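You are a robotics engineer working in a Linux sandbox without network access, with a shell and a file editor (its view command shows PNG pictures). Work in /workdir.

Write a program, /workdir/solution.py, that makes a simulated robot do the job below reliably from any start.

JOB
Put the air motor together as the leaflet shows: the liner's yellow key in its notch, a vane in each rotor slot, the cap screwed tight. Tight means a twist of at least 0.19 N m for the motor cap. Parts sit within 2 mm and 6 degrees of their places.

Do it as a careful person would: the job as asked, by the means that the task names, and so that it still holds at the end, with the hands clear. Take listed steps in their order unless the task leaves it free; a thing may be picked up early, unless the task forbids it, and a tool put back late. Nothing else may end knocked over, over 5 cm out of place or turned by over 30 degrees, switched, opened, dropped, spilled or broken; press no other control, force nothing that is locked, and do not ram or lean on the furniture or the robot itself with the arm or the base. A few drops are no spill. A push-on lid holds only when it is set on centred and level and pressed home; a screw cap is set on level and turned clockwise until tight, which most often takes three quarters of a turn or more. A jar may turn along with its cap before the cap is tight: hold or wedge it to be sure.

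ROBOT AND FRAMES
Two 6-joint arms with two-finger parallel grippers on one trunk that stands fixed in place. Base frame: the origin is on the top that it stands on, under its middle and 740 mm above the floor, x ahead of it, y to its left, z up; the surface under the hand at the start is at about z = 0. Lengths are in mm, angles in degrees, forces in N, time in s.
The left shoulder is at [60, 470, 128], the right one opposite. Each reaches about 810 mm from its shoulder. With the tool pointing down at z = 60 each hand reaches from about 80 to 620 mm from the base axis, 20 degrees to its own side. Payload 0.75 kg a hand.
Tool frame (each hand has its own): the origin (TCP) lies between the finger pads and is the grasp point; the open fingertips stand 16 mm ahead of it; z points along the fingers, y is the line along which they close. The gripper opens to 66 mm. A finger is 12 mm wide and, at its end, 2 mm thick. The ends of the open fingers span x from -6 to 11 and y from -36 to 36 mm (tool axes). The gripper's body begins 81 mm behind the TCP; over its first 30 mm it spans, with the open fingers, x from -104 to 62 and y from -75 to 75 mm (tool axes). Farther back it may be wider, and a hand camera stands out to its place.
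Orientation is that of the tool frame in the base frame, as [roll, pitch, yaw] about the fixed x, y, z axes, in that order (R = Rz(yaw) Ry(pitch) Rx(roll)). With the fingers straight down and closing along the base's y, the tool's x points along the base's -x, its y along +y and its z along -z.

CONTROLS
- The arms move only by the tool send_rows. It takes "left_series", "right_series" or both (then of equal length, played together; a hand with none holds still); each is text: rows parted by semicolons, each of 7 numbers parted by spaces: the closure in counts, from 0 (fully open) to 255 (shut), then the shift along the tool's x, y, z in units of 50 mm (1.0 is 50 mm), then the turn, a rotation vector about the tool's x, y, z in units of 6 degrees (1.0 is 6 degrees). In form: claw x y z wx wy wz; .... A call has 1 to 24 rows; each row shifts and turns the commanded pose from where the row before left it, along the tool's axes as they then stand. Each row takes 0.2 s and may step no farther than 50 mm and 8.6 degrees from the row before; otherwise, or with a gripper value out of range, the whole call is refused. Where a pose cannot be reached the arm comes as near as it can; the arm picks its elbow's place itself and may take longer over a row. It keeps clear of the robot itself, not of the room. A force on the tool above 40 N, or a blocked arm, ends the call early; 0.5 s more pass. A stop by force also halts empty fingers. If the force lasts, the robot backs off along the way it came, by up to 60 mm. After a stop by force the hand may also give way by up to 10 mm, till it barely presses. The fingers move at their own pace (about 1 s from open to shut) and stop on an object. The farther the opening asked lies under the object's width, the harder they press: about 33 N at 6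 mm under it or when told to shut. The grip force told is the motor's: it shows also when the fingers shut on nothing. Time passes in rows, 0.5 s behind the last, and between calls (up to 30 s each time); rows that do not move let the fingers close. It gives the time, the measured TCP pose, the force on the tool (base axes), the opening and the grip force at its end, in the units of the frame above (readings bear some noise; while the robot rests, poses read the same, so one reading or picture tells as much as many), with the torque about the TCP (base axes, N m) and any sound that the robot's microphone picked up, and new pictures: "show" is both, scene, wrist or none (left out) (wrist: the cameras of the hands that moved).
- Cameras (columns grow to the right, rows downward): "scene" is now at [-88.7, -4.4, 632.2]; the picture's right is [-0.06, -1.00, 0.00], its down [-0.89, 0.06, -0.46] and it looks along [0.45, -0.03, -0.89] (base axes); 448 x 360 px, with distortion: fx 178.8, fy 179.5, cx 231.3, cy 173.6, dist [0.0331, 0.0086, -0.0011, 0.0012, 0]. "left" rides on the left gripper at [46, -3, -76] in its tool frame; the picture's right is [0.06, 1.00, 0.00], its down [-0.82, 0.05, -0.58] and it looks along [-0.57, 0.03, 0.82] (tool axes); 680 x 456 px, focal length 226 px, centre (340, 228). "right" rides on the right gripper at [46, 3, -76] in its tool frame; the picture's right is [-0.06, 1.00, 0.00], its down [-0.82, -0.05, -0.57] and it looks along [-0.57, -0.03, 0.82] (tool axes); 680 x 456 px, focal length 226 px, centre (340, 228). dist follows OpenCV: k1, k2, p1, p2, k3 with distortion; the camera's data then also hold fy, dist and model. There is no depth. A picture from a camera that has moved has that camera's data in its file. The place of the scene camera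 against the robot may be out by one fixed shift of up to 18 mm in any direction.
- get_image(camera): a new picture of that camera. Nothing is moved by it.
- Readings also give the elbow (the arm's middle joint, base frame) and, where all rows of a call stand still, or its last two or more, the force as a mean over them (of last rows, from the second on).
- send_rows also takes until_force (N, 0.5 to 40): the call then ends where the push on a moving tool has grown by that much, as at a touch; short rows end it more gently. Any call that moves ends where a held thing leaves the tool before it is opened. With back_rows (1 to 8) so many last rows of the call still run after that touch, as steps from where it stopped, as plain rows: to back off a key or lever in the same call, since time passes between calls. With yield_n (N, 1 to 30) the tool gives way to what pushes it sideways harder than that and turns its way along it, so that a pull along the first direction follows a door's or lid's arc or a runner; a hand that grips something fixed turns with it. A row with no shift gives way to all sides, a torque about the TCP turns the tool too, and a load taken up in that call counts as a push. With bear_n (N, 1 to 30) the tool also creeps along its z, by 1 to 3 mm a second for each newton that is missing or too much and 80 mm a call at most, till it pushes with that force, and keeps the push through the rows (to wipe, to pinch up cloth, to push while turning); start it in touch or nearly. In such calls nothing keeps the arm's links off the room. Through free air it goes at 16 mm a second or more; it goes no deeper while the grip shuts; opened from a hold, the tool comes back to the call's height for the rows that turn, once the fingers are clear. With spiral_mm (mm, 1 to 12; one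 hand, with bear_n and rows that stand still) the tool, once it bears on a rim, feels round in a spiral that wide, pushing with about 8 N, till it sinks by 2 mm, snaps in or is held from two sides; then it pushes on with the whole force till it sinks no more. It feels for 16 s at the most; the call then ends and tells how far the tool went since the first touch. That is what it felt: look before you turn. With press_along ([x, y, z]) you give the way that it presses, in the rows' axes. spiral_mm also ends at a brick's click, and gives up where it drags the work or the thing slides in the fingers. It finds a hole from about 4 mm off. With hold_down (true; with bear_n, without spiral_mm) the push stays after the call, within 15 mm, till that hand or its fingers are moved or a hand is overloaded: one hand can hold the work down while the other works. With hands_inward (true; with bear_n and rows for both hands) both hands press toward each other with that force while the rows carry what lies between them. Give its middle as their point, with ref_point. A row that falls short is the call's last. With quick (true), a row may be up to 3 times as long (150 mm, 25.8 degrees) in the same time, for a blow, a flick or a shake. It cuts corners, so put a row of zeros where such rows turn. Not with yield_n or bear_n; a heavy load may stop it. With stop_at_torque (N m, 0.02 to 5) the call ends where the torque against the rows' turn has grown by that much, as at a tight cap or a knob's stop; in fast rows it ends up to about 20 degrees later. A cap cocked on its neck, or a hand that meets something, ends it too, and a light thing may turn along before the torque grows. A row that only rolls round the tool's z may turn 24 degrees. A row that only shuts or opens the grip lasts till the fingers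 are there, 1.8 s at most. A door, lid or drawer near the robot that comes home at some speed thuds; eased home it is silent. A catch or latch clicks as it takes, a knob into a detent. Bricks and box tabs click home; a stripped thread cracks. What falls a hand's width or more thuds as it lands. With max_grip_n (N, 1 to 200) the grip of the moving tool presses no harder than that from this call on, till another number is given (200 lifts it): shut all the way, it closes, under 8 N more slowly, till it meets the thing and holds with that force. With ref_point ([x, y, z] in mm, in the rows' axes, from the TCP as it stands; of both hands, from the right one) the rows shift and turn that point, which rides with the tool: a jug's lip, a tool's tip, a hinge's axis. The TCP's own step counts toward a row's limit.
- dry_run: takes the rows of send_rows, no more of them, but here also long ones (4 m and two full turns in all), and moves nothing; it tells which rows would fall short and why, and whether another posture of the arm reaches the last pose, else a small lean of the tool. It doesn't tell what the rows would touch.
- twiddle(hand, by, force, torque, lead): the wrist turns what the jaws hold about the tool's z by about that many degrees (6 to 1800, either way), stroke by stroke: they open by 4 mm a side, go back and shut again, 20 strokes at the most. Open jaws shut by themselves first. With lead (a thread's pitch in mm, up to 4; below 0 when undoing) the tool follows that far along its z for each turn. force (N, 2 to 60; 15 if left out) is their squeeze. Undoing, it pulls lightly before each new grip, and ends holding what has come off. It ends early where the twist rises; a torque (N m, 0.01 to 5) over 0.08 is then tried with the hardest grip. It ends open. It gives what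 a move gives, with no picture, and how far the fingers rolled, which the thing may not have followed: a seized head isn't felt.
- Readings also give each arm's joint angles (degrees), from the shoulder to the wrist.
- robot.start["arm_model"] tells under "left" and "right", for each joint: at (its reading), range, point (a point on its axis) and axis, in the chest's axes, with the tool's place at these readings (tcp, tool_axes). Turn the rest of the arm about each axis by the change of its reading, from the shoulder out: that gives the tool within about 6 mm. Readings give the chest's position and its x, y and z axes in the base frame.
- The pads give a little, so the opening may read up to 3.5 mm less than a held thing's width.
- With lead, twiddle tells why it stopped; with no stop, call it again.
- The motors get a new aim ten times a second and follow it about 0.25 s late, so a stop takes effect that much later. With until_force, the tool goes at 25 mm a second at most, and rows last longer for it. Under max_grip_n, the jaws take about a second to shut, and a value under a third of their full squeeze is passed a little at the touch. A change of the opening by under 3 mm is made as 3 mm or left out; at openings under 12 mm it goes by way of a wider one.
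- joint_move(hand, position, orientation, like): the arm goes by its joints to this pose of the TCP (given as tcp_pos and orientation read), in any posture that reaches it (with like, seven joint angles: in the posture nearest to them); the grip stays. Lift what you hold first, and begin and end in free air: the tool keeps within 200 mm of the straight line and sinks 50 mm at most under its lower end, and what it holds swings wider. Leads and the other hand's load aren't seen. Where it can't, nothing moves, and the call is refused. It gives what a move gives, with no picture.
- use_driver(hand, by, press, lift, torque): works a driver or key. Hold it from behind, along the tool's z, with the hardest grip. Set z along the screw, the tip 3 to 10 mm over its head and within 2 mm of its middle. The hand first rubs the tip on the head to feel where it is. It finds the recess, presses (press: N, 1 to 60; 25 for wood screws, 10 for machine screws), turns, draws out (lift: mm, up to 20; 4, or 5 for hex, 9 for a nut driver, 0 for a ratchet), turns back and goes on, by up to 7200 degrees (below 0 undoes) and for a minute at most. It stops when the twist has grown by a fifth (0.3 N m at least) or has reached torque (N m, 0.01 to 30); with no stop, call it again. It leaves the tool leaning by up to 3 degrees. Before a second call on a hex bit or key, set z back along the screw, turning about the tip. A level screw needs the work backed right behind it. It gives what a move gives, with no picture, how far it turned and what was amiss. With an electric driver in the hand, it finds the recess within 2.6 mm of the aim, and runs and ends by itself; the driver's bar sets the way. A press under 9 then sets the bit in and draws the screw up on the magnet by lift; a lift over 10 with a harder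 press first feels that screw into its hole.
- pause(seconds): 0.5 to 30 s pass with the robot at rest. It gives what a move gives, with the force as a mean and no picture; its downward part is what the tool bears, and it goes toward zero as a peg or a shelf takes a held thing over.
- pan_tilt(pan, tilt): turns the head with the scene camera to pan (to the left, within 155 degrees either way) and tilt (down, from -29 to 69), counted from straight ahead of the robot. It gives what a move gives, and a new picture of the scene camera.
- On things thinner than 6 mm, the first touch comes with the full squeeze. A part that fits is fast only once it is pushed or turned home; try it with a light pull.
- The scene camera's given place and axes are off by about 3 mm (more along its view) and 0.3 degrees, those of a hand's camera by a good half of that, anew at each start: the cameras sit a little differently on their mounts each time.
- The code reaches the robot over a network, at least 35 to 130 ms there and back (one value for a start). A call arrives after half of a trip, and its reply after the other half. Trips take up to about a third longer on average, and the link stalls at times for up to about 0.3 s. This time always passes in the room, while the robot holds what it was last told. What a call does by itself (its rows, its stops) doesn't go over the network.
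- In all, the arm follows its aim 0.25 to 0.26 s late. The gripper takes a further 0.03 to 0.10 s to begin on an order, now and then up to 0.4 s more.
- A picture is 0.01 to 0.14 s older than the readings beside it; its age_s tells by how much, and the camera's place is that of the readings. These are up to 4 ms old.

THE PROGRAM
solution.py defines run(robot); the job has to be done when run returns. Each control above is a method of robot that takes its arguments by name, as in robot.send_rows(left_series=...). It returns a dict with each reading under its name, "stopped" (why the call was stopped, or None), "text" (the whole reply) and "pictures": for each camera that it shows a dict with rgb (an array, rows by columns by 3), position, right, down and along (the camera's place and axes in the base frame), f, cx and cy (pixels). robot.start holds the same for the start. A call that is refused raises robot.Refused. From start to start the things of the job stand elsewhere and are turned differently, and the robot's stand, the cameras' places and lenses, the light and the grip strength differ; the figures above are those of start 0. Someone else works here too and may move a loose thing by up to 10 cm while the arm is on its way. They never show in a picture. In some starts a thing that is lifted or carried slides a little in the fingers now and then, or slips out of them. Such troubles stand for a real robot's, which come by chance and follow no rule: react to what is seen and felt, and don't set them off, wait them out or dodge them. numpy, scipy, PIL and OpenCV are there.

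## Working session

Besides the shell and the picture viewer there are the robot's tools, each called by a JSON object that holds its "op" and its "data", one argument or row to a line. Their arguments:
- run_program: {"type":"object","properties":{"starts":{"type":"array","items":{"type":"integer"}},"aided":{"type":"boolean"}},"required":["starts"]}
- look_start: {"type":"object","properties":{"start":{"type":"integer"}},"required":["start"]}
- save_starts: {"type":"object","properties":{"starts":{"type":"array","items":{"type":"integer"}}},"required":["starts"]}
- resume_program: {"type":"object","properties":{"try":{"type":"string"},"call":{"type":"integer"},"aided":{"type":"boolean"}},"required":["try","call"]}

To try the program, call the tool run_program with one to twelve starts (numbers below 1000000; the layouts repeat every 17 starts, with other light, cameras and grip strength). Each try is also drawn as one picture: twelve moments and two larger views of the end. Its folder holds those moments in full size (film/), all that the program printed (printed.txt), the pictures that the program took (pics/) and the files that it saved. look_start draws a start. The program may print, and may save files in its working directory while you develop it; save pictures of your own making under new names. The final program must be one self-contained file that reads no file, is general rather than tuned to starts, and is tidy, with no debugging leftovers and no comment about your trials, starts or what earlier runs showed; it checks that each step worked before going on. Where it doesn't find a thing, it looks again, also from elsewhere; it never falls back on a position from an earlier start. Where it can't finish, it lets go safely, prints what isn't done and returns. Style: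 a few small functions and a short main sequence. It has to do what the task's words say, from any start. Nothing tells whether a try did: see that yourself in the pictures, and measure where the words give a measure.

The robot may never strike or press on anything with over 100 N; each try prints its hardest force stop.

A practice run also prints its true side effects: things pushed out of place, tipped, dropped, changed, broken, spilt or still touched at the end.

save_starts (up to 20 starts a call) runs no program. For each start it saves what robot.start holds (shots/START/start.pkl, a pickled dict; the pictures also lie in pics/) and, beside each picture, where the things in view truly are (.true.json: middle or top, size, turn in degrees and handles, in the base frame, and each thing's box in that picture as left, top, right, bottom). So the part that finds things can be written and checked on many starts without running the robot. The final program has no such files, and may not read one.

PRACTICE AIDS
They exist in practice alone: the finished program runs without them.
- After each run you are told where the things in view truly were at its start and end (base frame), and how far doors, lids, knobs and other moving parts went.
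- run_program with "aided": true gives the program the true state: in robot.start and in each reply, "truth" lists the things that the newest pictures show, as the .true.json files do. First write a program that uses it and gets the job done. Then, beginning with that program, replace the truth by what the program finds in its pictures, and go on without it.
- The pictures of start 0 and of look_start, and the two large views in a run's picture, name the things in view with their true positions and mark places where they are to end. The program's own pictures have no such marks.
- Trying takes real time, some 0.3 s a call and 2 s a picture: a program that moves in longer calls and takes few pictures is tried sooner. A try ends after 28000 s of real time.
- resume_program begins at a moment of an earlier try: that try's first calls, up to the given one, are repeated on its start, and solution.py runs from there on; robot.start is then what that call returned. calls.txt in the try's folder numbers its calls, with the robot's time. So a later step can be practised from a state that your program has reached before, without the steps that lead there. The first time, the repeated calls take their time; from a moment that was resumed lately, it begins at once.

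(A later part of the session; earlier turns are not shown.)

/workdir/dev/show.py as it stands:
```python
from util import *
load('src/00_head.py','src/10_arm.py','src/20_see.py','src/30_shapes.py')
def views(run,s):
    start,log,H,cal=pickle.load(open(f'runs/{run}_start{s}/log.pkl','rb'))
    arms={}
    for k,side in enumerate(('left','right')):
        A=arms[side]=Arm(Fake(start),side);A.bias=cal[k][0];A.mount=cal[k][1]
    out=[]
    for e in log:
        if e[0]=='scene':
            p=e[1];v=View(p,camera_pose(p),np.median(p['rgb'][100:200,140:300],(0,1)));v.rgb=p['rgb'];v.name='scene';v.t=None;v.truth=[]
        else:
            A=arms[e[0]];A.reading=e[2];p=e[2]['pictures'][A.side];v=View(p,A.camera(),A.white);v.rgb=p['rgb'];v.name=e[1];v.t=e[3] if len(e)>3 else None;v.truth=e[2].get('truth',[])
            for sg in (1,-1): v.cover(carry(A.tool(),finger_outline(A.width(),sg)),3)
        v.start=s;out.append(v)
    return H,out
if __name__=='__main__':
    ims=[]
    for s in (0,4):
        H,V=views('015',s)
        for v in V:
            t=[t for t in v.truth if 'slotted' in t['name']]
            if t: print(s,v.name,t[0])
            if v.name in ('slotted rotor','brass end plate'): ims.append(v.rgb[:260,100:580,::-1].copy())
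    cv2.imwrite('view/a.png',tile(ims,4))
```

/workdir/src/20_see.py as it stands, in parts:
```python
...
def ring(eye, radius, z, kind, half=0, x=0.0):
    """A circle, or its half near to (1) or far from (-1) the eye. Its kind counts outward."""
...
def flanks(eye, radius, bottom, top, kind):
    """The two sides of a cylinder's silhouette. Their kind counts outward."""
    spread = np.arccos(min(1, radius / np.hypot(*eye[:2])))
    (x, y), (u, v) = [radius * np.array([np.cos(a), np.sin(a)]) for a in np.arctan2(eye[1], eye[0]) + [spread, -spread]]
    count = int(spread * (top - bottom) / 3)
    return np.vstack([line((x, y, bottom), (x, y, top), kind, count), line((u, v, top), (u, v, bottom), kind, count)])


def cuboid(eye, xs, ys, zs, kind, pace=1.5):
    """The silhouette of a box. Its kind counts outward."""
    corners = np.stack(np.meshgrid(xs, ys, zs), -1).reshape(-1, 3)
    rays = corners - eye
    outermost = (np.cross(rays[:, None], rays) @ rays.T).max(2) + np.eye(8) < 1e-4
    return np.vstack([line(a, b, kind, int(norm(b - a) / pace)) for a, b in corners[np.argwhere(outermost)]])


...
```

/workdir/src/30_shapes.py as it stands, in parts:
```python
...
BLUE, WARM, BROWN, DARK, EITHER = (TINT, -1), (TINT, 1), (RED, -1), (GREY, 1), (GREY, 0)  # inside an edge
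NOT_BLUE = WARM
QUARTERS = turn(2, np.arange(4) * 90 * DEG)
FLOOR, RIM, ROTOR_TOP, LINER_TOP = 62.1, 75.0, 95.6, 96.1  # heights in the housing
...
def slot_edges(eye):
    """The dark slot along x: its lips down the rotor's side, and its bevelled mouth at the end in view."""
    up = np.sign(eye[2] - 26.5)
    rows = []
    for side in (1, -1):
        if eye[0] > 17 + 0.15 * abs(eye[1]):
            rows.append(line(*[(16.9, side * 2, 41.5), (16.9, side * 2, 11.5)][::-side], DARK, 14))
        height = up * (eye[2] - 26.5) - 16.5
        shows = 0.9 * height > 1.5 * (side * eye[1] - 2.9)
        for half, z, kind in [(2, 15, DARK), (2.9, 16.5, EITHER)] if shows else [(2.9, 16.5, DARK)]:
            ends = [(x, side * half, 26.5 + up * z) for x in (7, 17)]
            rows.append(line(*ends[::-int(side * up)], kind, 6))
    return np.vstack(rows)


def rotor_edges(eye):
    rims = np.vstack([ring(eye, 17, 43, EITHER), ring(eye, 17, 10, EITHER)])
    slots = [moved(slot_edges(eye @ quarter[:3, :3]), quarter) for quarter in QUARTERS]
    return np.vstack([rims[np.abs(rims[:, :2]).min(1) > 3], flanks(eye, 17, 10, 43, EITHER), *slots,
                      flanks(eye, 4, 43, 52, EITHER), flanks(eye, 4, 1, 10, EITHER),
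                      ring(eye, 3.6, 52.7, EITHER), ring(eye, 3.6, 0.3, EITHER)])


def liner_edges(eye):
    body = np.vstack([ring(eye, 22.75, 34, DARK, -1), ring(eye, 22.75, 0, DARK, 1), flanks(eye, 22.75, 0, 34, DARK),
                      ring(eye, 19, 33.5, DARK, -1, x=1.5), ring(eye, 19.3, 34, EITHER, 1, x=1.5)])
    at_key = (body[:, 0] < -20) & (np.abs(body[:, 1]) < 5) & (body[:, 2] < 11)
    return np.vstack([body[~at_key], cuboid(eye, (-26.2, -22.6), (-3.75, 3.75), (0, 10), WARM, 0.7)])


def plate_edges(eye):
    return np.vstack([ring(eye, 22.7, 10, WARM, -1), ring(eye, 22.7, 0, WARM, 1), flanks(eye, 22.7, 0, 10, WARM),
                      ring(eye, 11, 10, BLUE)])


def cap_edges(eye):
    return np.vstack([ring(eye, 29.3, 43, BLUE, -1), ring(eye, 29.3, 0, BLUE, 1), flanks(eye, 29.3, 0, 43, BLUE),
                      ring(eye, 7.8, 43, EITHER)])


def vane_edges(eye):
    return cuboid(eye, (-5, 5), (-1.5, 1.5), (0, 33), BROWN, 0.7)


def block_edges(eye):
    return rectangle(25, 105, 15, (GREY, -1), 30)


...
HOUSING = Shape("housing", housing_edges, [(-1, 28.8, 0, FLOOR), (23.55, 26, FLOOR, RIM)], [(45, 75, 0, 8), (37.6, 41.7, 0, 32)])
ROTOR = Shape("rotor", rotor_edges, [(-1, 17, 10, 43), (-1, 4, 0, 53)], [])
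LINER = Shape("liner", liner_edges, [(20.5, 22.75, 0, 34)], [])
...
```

View /workdir/view/a.png

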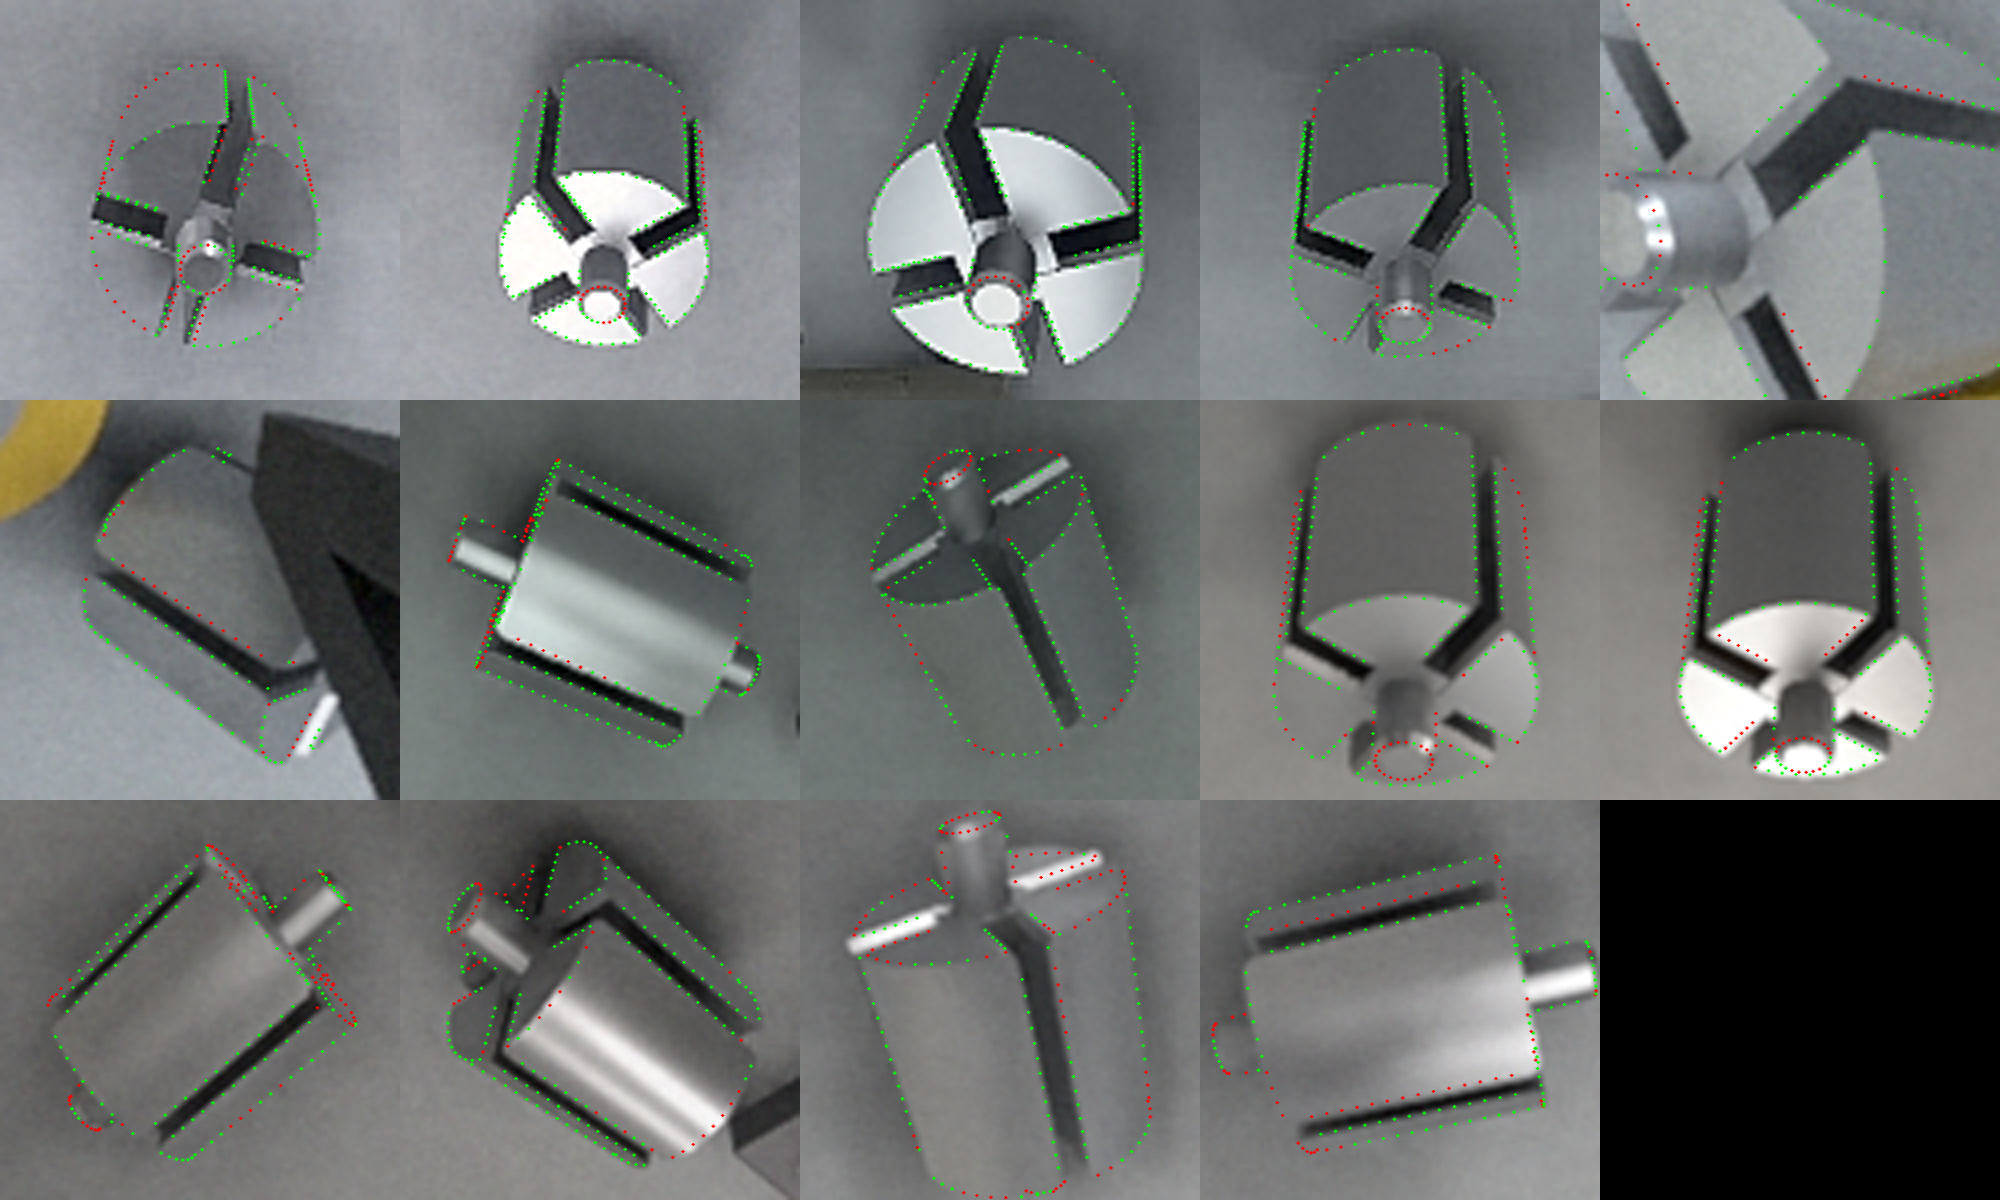

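```bash
cd /workdir; python3 - <<'EOF'
s=open('src/30_shapes.py').read()
s=s.replace("[(16.9, side * 2, 41.5), (16.9, side * 2, 11.5)]","[(16.95, side * 1.7, 41.5), (16.95, side * 1.7, 11.5)]")
s=s.replace("shows = 0.9 * height > 1.5 * (side * eye[1] - 2.9)","shows = height > 1.7 * (side * eye[1] - 2.7)")
s=s.replace("[(2, 15, DARK), (2.9, 16.5, EITHER)] if shows else [(2.9, 16.5, DARK)]","[(1.7, 15, DARK), (2.7, 16.7, EITHER)] if shows else [(2.7, 16.7, DARK)]")
s=s.replace("np.vstack([ring(eye, 17, 43, EITHER), ring(eye, 17, 10, EITHER)])","np.vstack([ring(eye, 17, 43.2, EITHER), ring(eye, 17, 9.8, EITHER)])")
s=s.replace("ring(eye, 3.6, 52.7, EITHER), ring(eye, 3.6, 0.3, EITHER)])","ring(eye, 2.9, 53, EITHER), ring(eye, 2.9, 0, EITHER)])")
s=s.replace("flanks(eye, 4, 43, 52, EITHER), flanks(eye, 4, 1, 10, EITHER)","flanks(eye, 3.95, 43, 52, EITHER), flanks(eye, 3.95, 1, 10, EITHER)")
s=s.replace('[(-1, 17, 10, 43), (-1, 4, 0, 53)]','[(-1, 17, 11.3, 41.7), (-1, 4, 0, 53)]')
open('src/30_shapes.py','w').write(s)
EOF
A="015:0 015:1 015:2 015:4 015:9 015:16"; (python3 dev/pmodel.py 'slotted rotor' $A 016:0 016:33 017:50 > /tmp/r.txt) ; cat /tmp/r.txt; for n in 'brass end plate' 'motor cap' 'vane block' 'cylinder liner'; do echo $n; python3 dev/pmodel.py "$n" $A; done; cp view/a.png view/b.png;  python3 dev/pmodel.py "rotor vane" $A
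```

```text
015 1 4 score 0.66 share 0.76 off [-5.95 -0.14  0.1 ] tilt 0.1 yaw 0.2
015 2 3 score 0.62 share 0.85 off [ 5.96  0.31 -0.68] tilt 0.0 yaw -0.1
015 4 4 score 0.53 share 0.78 off [ 0.41 -1.06  1.13] tilt 35.5 yaw 6.1
015 16 3 score 0.39 share 0.76 off [ 2.63  5.44 -0.82] tilt 90.4 yaw 1.6
016 0 6 score 0.62 share 0.72 off [-3.19 -2.97 -1.42] tilt 0.4 yaw 1.0
016 33 6 score 0.36 share 0.63 off [ 2.49  6.39 -0.95] tilt 88.7 yaw 0.2
017 50 6 score 0.38 share 0.66 off [ 2.57  6.13 -0.88] tilt 89.3 yaw 0.9
('flanks', 17.0, 10.0) 938 836 d [-0.1  0. ] sd [0.03 0.7 ] iqr [-0.41  0.33] st 0.11
('flanks', 3.95, 1.0) 108 92 d [-0.02  0.  ] sd [0.08 0.7 ] iqr [-0.24  0.35] st 0.07
('flanks', 3.95, 43.0) 176 147 d [-0.02  0.  ] sd [0.06 0.7 ] iqr [-0.32  0.32] st 0.15
('line', 'x', 12.0, 1.7, 11.5) 259 162 d [ 0.21 -0.51] sd [0.11 0.12] iqr [-0.28  0.41] st 0.13
('line', 'x', 12.0, 1.7, 41.5) 630 553 d [0.36 0.04] sd [0.04 0.1 ] iqr [-0.33  0.5 ] st 0.29
('line', 'x', 12.0, 2.7, 43.2) 922 869 d [-0.06  0.06] sd [0.03 0.09] iqr [-0.35  0.29] st 0.33
('line', 'x', 12.0, 2.7, 9.8) 486 397 d [ 0.03 -0.24] sd [0.07 0.1 ] iqr [-0.23  0.32] st 0.11
('line', 'z', 17.0, 1.7, 26.5) 1515 1484 d [ 0.01 -0.02] sd [0.02 0.02] iqr [-0.21  0.19] st 0.23
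('ring', 17.0, 43.2, 0.0) 1021 867 d [ 0.07 -0.08] sd [0.03 0.09] iqr [-0.32  0.24] st 0.14
('ring', 17.0, 9.8, 0.0) 832 654 d [ 0.03 -0.14] sd [0.04 0.1 ] iqr [-0.23  0.26] st 0.08
('ring', 2.9, 0.0, 0.0) 266 226 d [-0.71 -0.17] sd [0.12 0.11] iqr [-0.56  0.67] st 0.11
('ring', 2.9, 53.0, 0.0) 464 391 d [-0.14  0.07] sd [0.04 0.1 ] iqr [-0.33  0.27] st 0.11
brass end plate
015 0 4 score 0.91 share 0.76 off [-2.04 -1.01 -1.96] tilt 0.1 yaw 12.0
015 1 4 score 0.96 share 0.83 off [-4.67 -0.23 -0.27] tilt 0.1 yaw 15.0
015 4 3 score 0.95 share 0.87 off [ 0.76 -2.22  0.27] tilt 0.1 yaw 3.0
015 9 3 score 0.97 share 0.92 off [-5.53 -2.31 -0.52] tilt 0.1 yaw 38.0
015 16 3 score 0.98 share 0.87 off [ 2.61  2.58 -0.23] tilt 0.1 yaw -30.0
('flanks', 22.7, 0.0) 118 117 d [-0.05  0.  ] sd [0.07 0.7 ] iqr [-0.29  0.23] st 0.23
('ring', 11.0, 10.0, 0.0) 631 623 d [0.12 0.25] sd [0.03 0.1 ] iqr [-0.22  0.21] st 0.24
('ring', 22.7, 0.0, 1.0) 405 315 d [-0.38 -0.45] sd [0.09 0.29] iqr [-0.6   0.39] st 0.1
('ring', 22.7, 10.0, -1.0) 590 589 d [ 0.04 -0.37] sd [0.06 0.15] iqr [-0.21  0.18] st 0.24
motor cap
015 0 3 score 0.93 share 0.81 off [-2.35 -1.23 -0.41] tilt 0.1 yaw 28.0
015 1 3 score 0.92 share 0.91 off [-5.38 -0.39 -0.13] tilt 0.1 yaw 19.1
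015 2 3 score 0.94 share 0.91 off [ 6.36 -0.05 -0.22] tilt 0.1 yaw -44.0
015 9 3 score 0.94 share 0.88 off [-0.95  1.14 -0.07] tilt 0.1 yaw -23.0
015 16 2 score 0.88 share 0.78 off [8.26 4.88 0.32] tilt 0.2 yaw 8.0
015 16 2 score 0.89 share 0.77 off [ 9.74  4.95 -0.38] tilt 0.0 yaw 10.0
('flanks', 29.3, 0.0) 479 432 d [0.07 0.  ] sd [0.05 0.7 ] iqr [-0.48  0.44] st 0.1
('ring', 29.3, 0.0, 1.0) 417 405 d [0.07 0.77] sd [0.09 0.31] iqr [-0.28  0.32] st 0.06
('ring', 29.3, 43.0, -1.0) 715 715 d [-0.18  0.04] sd [0.06 0.13] iqr [-0.26  0.21] st 0.21
('ring', 7.8, 43.0, 0.0) 496 496 d [0.14 0.53] sd [0.03 0.11] iqr [-0.37  0.25] st 0.26
vane block
015 0 3 score 0.7 share 0.92 off [-6.6  -1.76  0.47] tilt 0.4 yaw 1.5
015 1 3 score 0.73 share 0.93 off [-5.43 -0.33 -0.4 ] tilt 0.2 yaw -0.5
015 2 3 score 0.77 share 0.95 off [ 5.36  1.03 -0.4 ] tilt 0.0 yaw 0.3
015 4 3 score 0.77 share 0.92 off [ 2.31 -0.54 -0.84] tilt 0.1 yaw -1.1
015 9 3 score 0.81 share 0.97 off [ 5.55 -3.21  0.43] tilt 0.1 yaw -0.5
015 16 3 score 0.74 share 0.93 off [-2.77  5.16 -0.38] tilt 0.3 yaw 1.2
('line', 'x', 0.0, 105.0, 15.0) 533 485 d [ 0.44 -0.51] sd [0.1  0.18] iqr [-0.13  0.12] st 0.25
('line', 'y', -25.0, 0.0, 15.0) 462 455 d [ 0.07 -0.3 ] sd [0.42 0.14] iqr [-0.11  0.13] st 0.26
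('line', 'y', 25.0, 0.0, 15.0) 475 475 d [ 0.09 -0.25] sd [0.42 0.15] iqr [-0.14  0.11] st 0.33
cylinder liner
015 0 4 score 0.6 share 0.56 off [-3.14  1.04 -2.06] tilt 0.0 yaw 1.5
015 1 4 score 0.82 share 0.68 off [-5.64  1.41 -0.11] tilt 0.2 yaw 2.1
015 2 3 score 0.79 share 0.82 off [ 5.93 -0.73  0.58] tilt 0.3 yaw -8.1
015 4 3 score 0.78 share 0.77 off [ 0.05 -2.09  0.39] tilt 0.3 yaw -1.7
015 9 4 score 0.85 share 0.69 off [ 3.37 -2.88  0.  ] tilt 0.1 yaw -1.6
015 16 3 score 0.78 share 0.76 off [ 6.96  3.77 -0.16] tilt 0.2 yaw 0.5
('flanks', 22.75, 0.0) 582 499 d [-0.03  0.  ] sd [0.04 0.7 ] iqr [-0.54  0.35] st 0.09
('line', 'x', -24.4, 3.8, 0.0) 60 57 d [-0.54  0.19] sd [0.21 0.58] iqr [-0.31  0.31] st 0.08
('line', 'x', -24.4, 3.8, 10.0) 63 60 d [0.11 0.24] sd [0.16 0.52] iqr [-0.36  0.33] st 0.14
('line', 'y', -22.6, 0.0, 10.0) 110 110 d [0.07 2.51] sd [0.14 0.33] iqr [-0.19  0.38] st 0.15
('line', 'y', -26.2, 0.0, 0.0) 110 102 d [-0.4   0.86] sd [0.14 0.35] iqr [-0.25  0.19] st 0.11
('line', 'y', -26.2, 0.0, 10.0) 20 19 d [0.25 0.1 ] sd [0.25 0.69] iqr [-0.19  0.65] st 0.13
('line', 'z', -22.6, 3.8, 5.0) 140 113 d [ 0.17 -0.06] sd [0.17 0.16] iqr [-0.21  0.12] st 0.11
('line', 'z', -26.2, 3.8, 5.0) 199 188 d [-0.35 -0.38] sd [0.13 0.11] iqr [-0.39  0.23] st 0.12
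('ring', 19.0, 33.5, -1.0) 654 636 d [ 0.76 -1.18] sd [0.07 0.14] iqr [-0.37  0.38] st 0.17
('ring', 19.3, 34.0, 1.0) 477 465 d [0.4  0.09] sd [0.06 0.18] iqr [-0.23  0.28] st 0.17
('ring', 22.75, 0.0, 1.0) 459 428 d [0.14 0.18] sd [0.08 0.25] iqr [-0.25  0.23] st 0.11
('ring', 22.75, 34.0, -1.0) 760 683 d [ 0.38 -0.64] sd [0.06 0.13] iqr [-0.16  0.19] st 0.17
015 0 3 score 0.72 share 0.64 off [-4.95 -1.5   4.58] tilt 0.1 yaw 2.0
015 0 3 score 0.81 share 0.88 off [-6.4  -1.5   3.92] tilt 0.1 yaw -1.5
015 0 3 score 0.79 share 0.86 off [-6.05 -2.09  3.9 ] tilt 0.1 yaw 3.2
015 0 3 score 0.8 share 0.87 off [-5.82 -1.74  3.97] tilt 0.1 yaw -2.2
015 1 3 score 0.85 share 0.98 off [-4.95  0.32  2.91] tilt 0.1 yaw 0.8
015 1 3 score 0.83 share 0.91 off [-5.45 -0.28  3.17] tilt 0.0 yaw -0.4
015 1 3 score 0.83 share 0.97 off [-5.69 -0.9   3.16] tilt 0.1 yaw -2.7
015 1 2 score 0.84 share 0.93 off [-6.13 -0.3   3.39] tilt 0.1 yaw -2.4
015 2 3 score 0.84 share 0.83 off [5.35 1.42 2.97] tilt 0.1 yaw 6.3
015 2 3 score 0.84 share 0.73 off [4.78 0.99 2.99] tilt 0.1 yaw -1.5
015 2 5 score 0.73 share 0.58 off [5.82 1.46 3.01] tilt 0.1 yaw 2.7
015 2 4 score 0.77 share 0.69 off [5.27 0.63 3.  ] tilt 0.1 yaw -1.0
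015 4 3 score 0.84 share 0.93 off [ 2.05 -1.09  2.3 ] tilt 0.1 yaw -4.4
015 4 4 score 0.8 share 0.62 off [ 1.97 -0.8   3.06] tilt 0.0 yaw -1.7
015 4 4 score 0.83 share 0.67 off [ 0.95 -1.53  2.76] tilt 0.2 yaw -5.5
015 4 5 score 0.77 share 0.67 off [ 0.36 -0.77  3.13] tilt 0.1 yaw -5.3
015 9 4 score 0.82 share 0.95 off [ 4.61 -3.49  3.84] tilt 0.0 yaw -0.9
015 9 5 score 0.81 share 0.92 off [ 4.47 -3.57  3.61] tilt 0.0 yaw -2.5
015 9 4 score 0.76 share 0.86 off [ 4.69 -3.84  3.89] tilt 0.1 yaw 0.3
015 9 3 score 0.83 share 0.95 off [ 5.72 -3.28  4.04] tilt 0.1 yaw -1.5
015 16 3 score 0.82 share 0.97 off [-3.08  5.09  3.09] tilt 0.1 yaw 0.4
015 16 3 score 0.82 share 0.97 off [-2.05  4.7   3.08] tilt 0.1 yaw 0.0
015 16 3 score 0.79 share 0.87 off [-2.23  4.49  3.26] tilt 0.1 yaw -0.7
('line', 'x', 0.0, 1.5, 33.0) 1085 1053 d [-0.12  0.19] sd [0.04 0.09] iqr [-0.2   0.21] st 0.1
('line', 'y', -5.0, 0.0, 33.0) 96 93 d [-0.07 -0.72] sd [0.3  0.41] iqr [-0.4   0.14] st 0.08
('line', 'y', 5.0, 0.0, 33.0) 212 205 d [-0.32  0.02] sd [0.3 0.3] iqr [-0.32  0.23] st 0.09
('line', 'z', -5.0, 1.5, 16.5) 2664 2541 d [-0.3  -0.05] sd [0.27 0.04] iqr [-0.28  0.24] st 0.07
('line', 'z', 5.0, 1.5, 16.5) 2566 2471 d [-0.14 -0.23] sd [0.27 0.05] iqr [-0.34  0.28] st 0.06
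```

View /workdir/view/b.png

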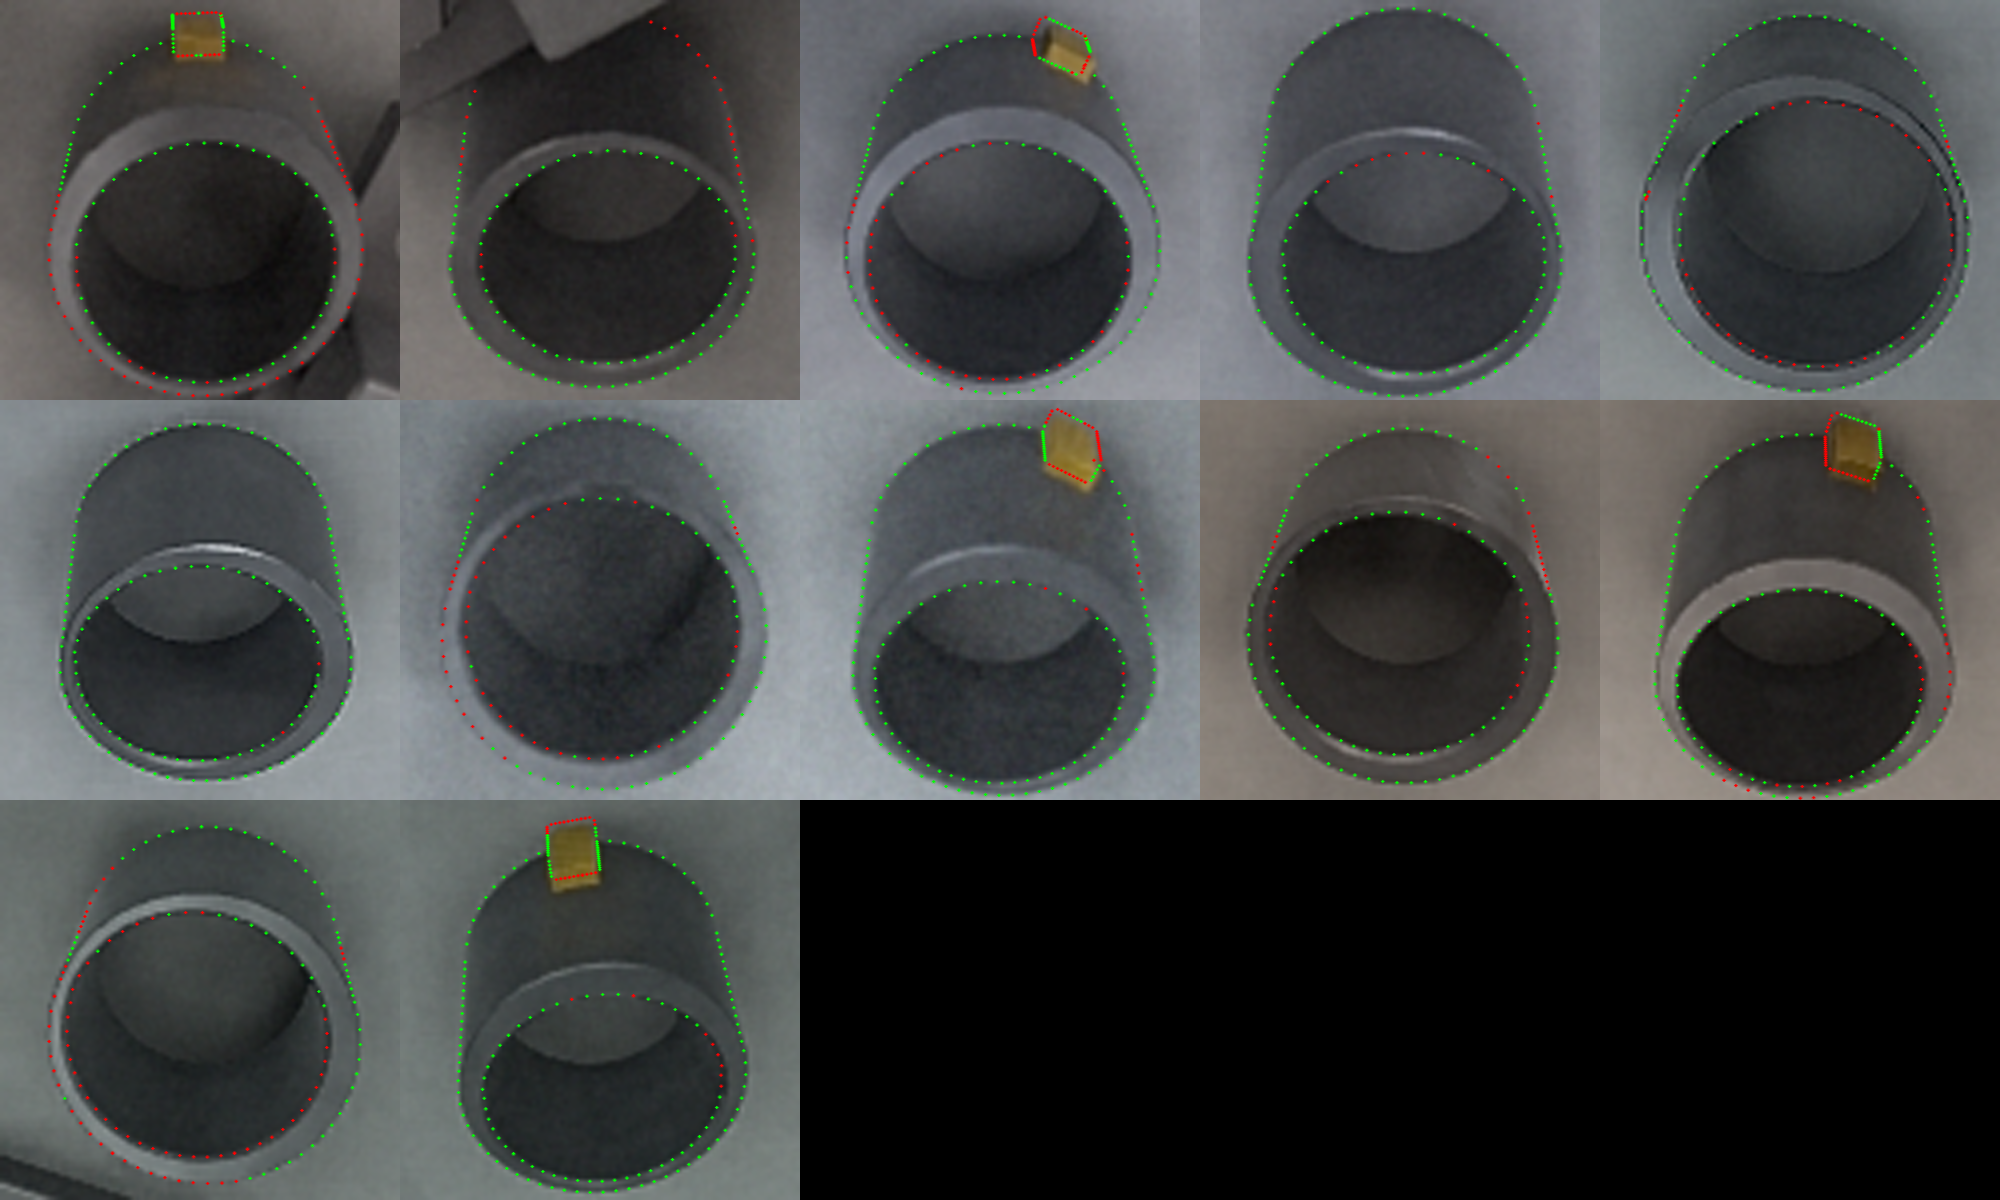

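```bash
cd /workdir; python3 - <<'EOF'
s=open('src/30_shapes.py').read()
a=s.index('def liner_edges');b=s.index('def block_edges')
s=s[:a]+'''def liner_edges(eye):
    body = np.vstack([ring(eye, 22.9, 33.6, DARK, -1), ring(eye, 22.8, 0, DARK, 1), flanks(eye, 22.8, 0, 34, DARK),
                      ring(eye, 19.6, 32.9, DARK, -1, ECCENTRIC), ring(eye, 19.7, 34, EITHER, 1, ECCENTRIC)])
    at_key = (body[:, 0] < -20) & (np.abs(body[:, 1]) < 5) & (body[:, 2] < 13)
    return np.vstack([body[~at_key], cuboid(eye, (-25.8, -22.7), (-3.5, 3.5), (0.9, 12.5), WARM, 0.7)])


def plate_edges(eye):
    return np.vstack([ring(eye, 22.7, 9.6, WARM, -1), ring(eye, 22.4, 0, WARM, 1), flanks(eye, 22.65, 0, 10, WARM),
                      ring(eye, 11.1, 10.1, BLUE)])


def cap_edges(eye):
    return np.vstack([ring(eye, 29.15, 43, BLUE, -1), ring(eye, 29.35, 0.7, BLUE, 1), flanks(eye, 29.35, 0, 43, BLUE),
                      ring(eye, 7.95, 43.4, EITHER)])


def vane_edges(eye):
    return cuboid(eye, (-4.85, 4.85), (-1.4, 1.4), (0, 33), BROWN, 0.7)


'''+s[b:]
s=s.replace("QUARTERS =","ECCENTRIC = 1.5  # the liner's bore lies off its middle, away from the key\nQUARTERS =")
open('src/30_shapes.py','w').write(s)
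EOF
A="015:0 015:1 015:2 015:4 015:9 015:16"; for e in 1.2 1.8 1.5; do sed -i "s/^ECCENTRIC = [0-9.]*/ECCENTRIC = $e/" src/30_shapes.py; echo $e; python3 dev/pmodel.py 'cylinder liner' $A | grep -v "'line'" | cut -c1-150; done;  python3 dev/pmodel.py 'cylinder liner' $A | grep "'line'"
```

```text
1.2
015 0 4 score 0.62 share 0.65 off [-3.08  0.87 -1.85] tilt 0.5 yaw 1.6
015 1 4 score 0.86 share 0.79 off [-5.53  1.27 -0.04] tilt 0.3 yaw 0.9
015 2 3 score 0.79 share 0.9 off [ 5.96 -0.71  0.61] tilt 0.2 yaw -4.1
015 4 3 score 0.79 share 0.9 off [ 0.03 -2.    0.44] tilt 0.2 yaw -0.7
015 9 4 score 0.86 share 0.77 off [ 3.51 -2.78 -0.08] tilt 0.4 yaw -0.5
015 16 3 score 0.79 share 0.92 off [ 6.97  3.83 -0.  ] tilt 0.2 yaw 0.8
('flanks', 22.8, 0.0) 576 501 d [-0.09  0.  ] sd [0.04 0.7 ] iqr [-0.57  0.35] st 0.09
('ring', 19.6, 32.9, -1.0) 669 646 d [ 0.16 -0.55] sd [0.07 0.14] iqr [-0.44  0.4 ] st 0.17
('ring', 19.7, 34.0, 1.0) 486 476 d [0.01 0.01] sd [0.06 0.18] iqr [-0.26  0.31] st 0.17
('ring', 22.8, 0.0, 1.0) 455 425 d [0.08 0.13] sd [0.07 0.25] iqr [-0.23  0.24] st 0.11
('ring', 22.9, 33.6, -1.0) 763 693 d [ 0.26 -0.3 ] sd [0.06 0.13] iqr [-0.23  0.2 ] st 0.17
1.8
015 0 4 score 0.63 share 0.67 off [-3.04  0.85 -1.91] tilt 0.2 yaw 1.6
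015 1 4 score 0.86 share 0.8 off [-5.54  1.29 -0.09] tilt 0.2 yaw 0.9
015 2 3 score 0.81 share 0.88 off [ 5.93 -0.72  0.7 ] tilt 0.2 yaw -7.5
015 4 3 score 0.8 share 0.88 off [ 0.02 -1.97  0.46] tilt 0.2 yaw -0.6
015 9 4 score 0.85 share 0.74 off [ 3.58 -2.81 -0.1 ] tilt 0.1 yaw -0.6
015 16 3 score 0.8 share 0.89 off [6.95 3.82 0.01] tilt 0.2 yaw 0.8
('flanks', 22.8, 0.0) 578 492 d [-0.08  0.  ] sd [0.04 0.7 ] iqr [-0.55  0.36] st 0.09
('ring', 19.6, 32.9, -1.0) 669 648 d [ 0.2  -0.72] sd [0.07 0.14] iqr [-0.41  0.4 ] st 0.17
('ring', 19.7, 34.0, 1.0) 486 474 d [-0.01 -0.08] sd [0.06 0.18] iqr [-0.27  0.26] st 0.17
('ring', 22.8, 0.0, 1.0) 460 429 d [0.09 0.22] sd [0.07 0.26] iqr [-0.24  0.19] st 0.11
('ring', 22.9, 33.6, -1.0) 759 680 d [ 0.22 -0.29] sd [0.06 0.13] iqr [-0.18  0.21] st 0.17
1.5
015 0 4 score 0.62 share 0.67 off [-3.07  0.86 -1.89] tilt 0.3 yaw 1.6
015 1 4 score 0.86 share 0.8 off [-5.54  1.28 -0.07] tilt 0.1 yaw 0.9
015 2 3 score 0.8 share 0.9 off [ 5.93 -0.71  0.66] tilt 0.1 yaw -6.3
015 4 3 score 0.8 share 0.9 off [ 0.02 -1.98  0.44] tilt 0.1 yaw -0.6
015 9 4 score 0.86 share 0.75 off [ 3.55 -2.8  -0.11] tilt 0.2 yaw -0.6
015 16 3 score 0.8 share 0.91 off [ 6.95  3.82 -0.01] tilt 0.1 yaw 0.8
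('flanks', 22.8, 0.0) 576 497 d [-0.08  0.  ] sd [0.04 0.7 ] iqr [-0.55  0.34] st 0.09
('ring', 19.6, 32.9, -1.0) 668 648 d [ 0.19 -0.65] sd [0.07 0.14] iqr [-0.39  0.37] st 0.17
('ring', 19.7, 34.0, 1.0) 487 475 d [ 0.   -0.02] sd [0.06 0.18] iqr [-0.24  0.25] st 0.17
('ring', 22.8, 0.0, 1.0) 456 426 d [0.09 0.19] sd [0.07 0.25] iqr [-0.23  0.2 ] st 0.11
('ring', 22.9, 33.6, -1.0) 762 687 d [ 0.24 -0.29] sd [0.06 0.13] iqr [-0.16  0.18] st 0.17
('line', 'x', -24.2, 3.5, 0.9) 48 45 d [-0.08  0.03] sd [0.22 0.6 ] iqr [-0.37  0.42] st 0.09
('line', 'x', -24.2, 3.5, 12.5) 51 50 d [ 0.11 -0.4 ] sd [0.17 0.52] iqr [-0.31  0.24] st 0.16
('line', 'y', -22.7, 0.0, 12.5) 110 110 d [0.23 0.76] sd [0.13 0.28] iqr [-0.19  0.16] st 0.15
('line', 'y', -25.8, 0.0, 0.9) 110 105 d [0.03 0.12] sd [0.14 0.34] iqr [-0.26  0.14] st 0.11
('line', 'y', -25.8, 0.0, 12.5) 20 18 d [0.32 0.11] sd [0.24 0.69] iqr [-0.16  0.5 ] st 0.14
('line', 'z', -22.7, 3.5, 6.7) 160 130 d [0.15 0.27] sd [0.16 0.15] iqr [-0.16  0.15] st 0.12
('line', 'z', -25.8, 3.5, 6.7) 224 220 d [-0.01 -0.1 ] sd [0.12 0.1 ] iqr [-0.43  0.24] st 0.13
```

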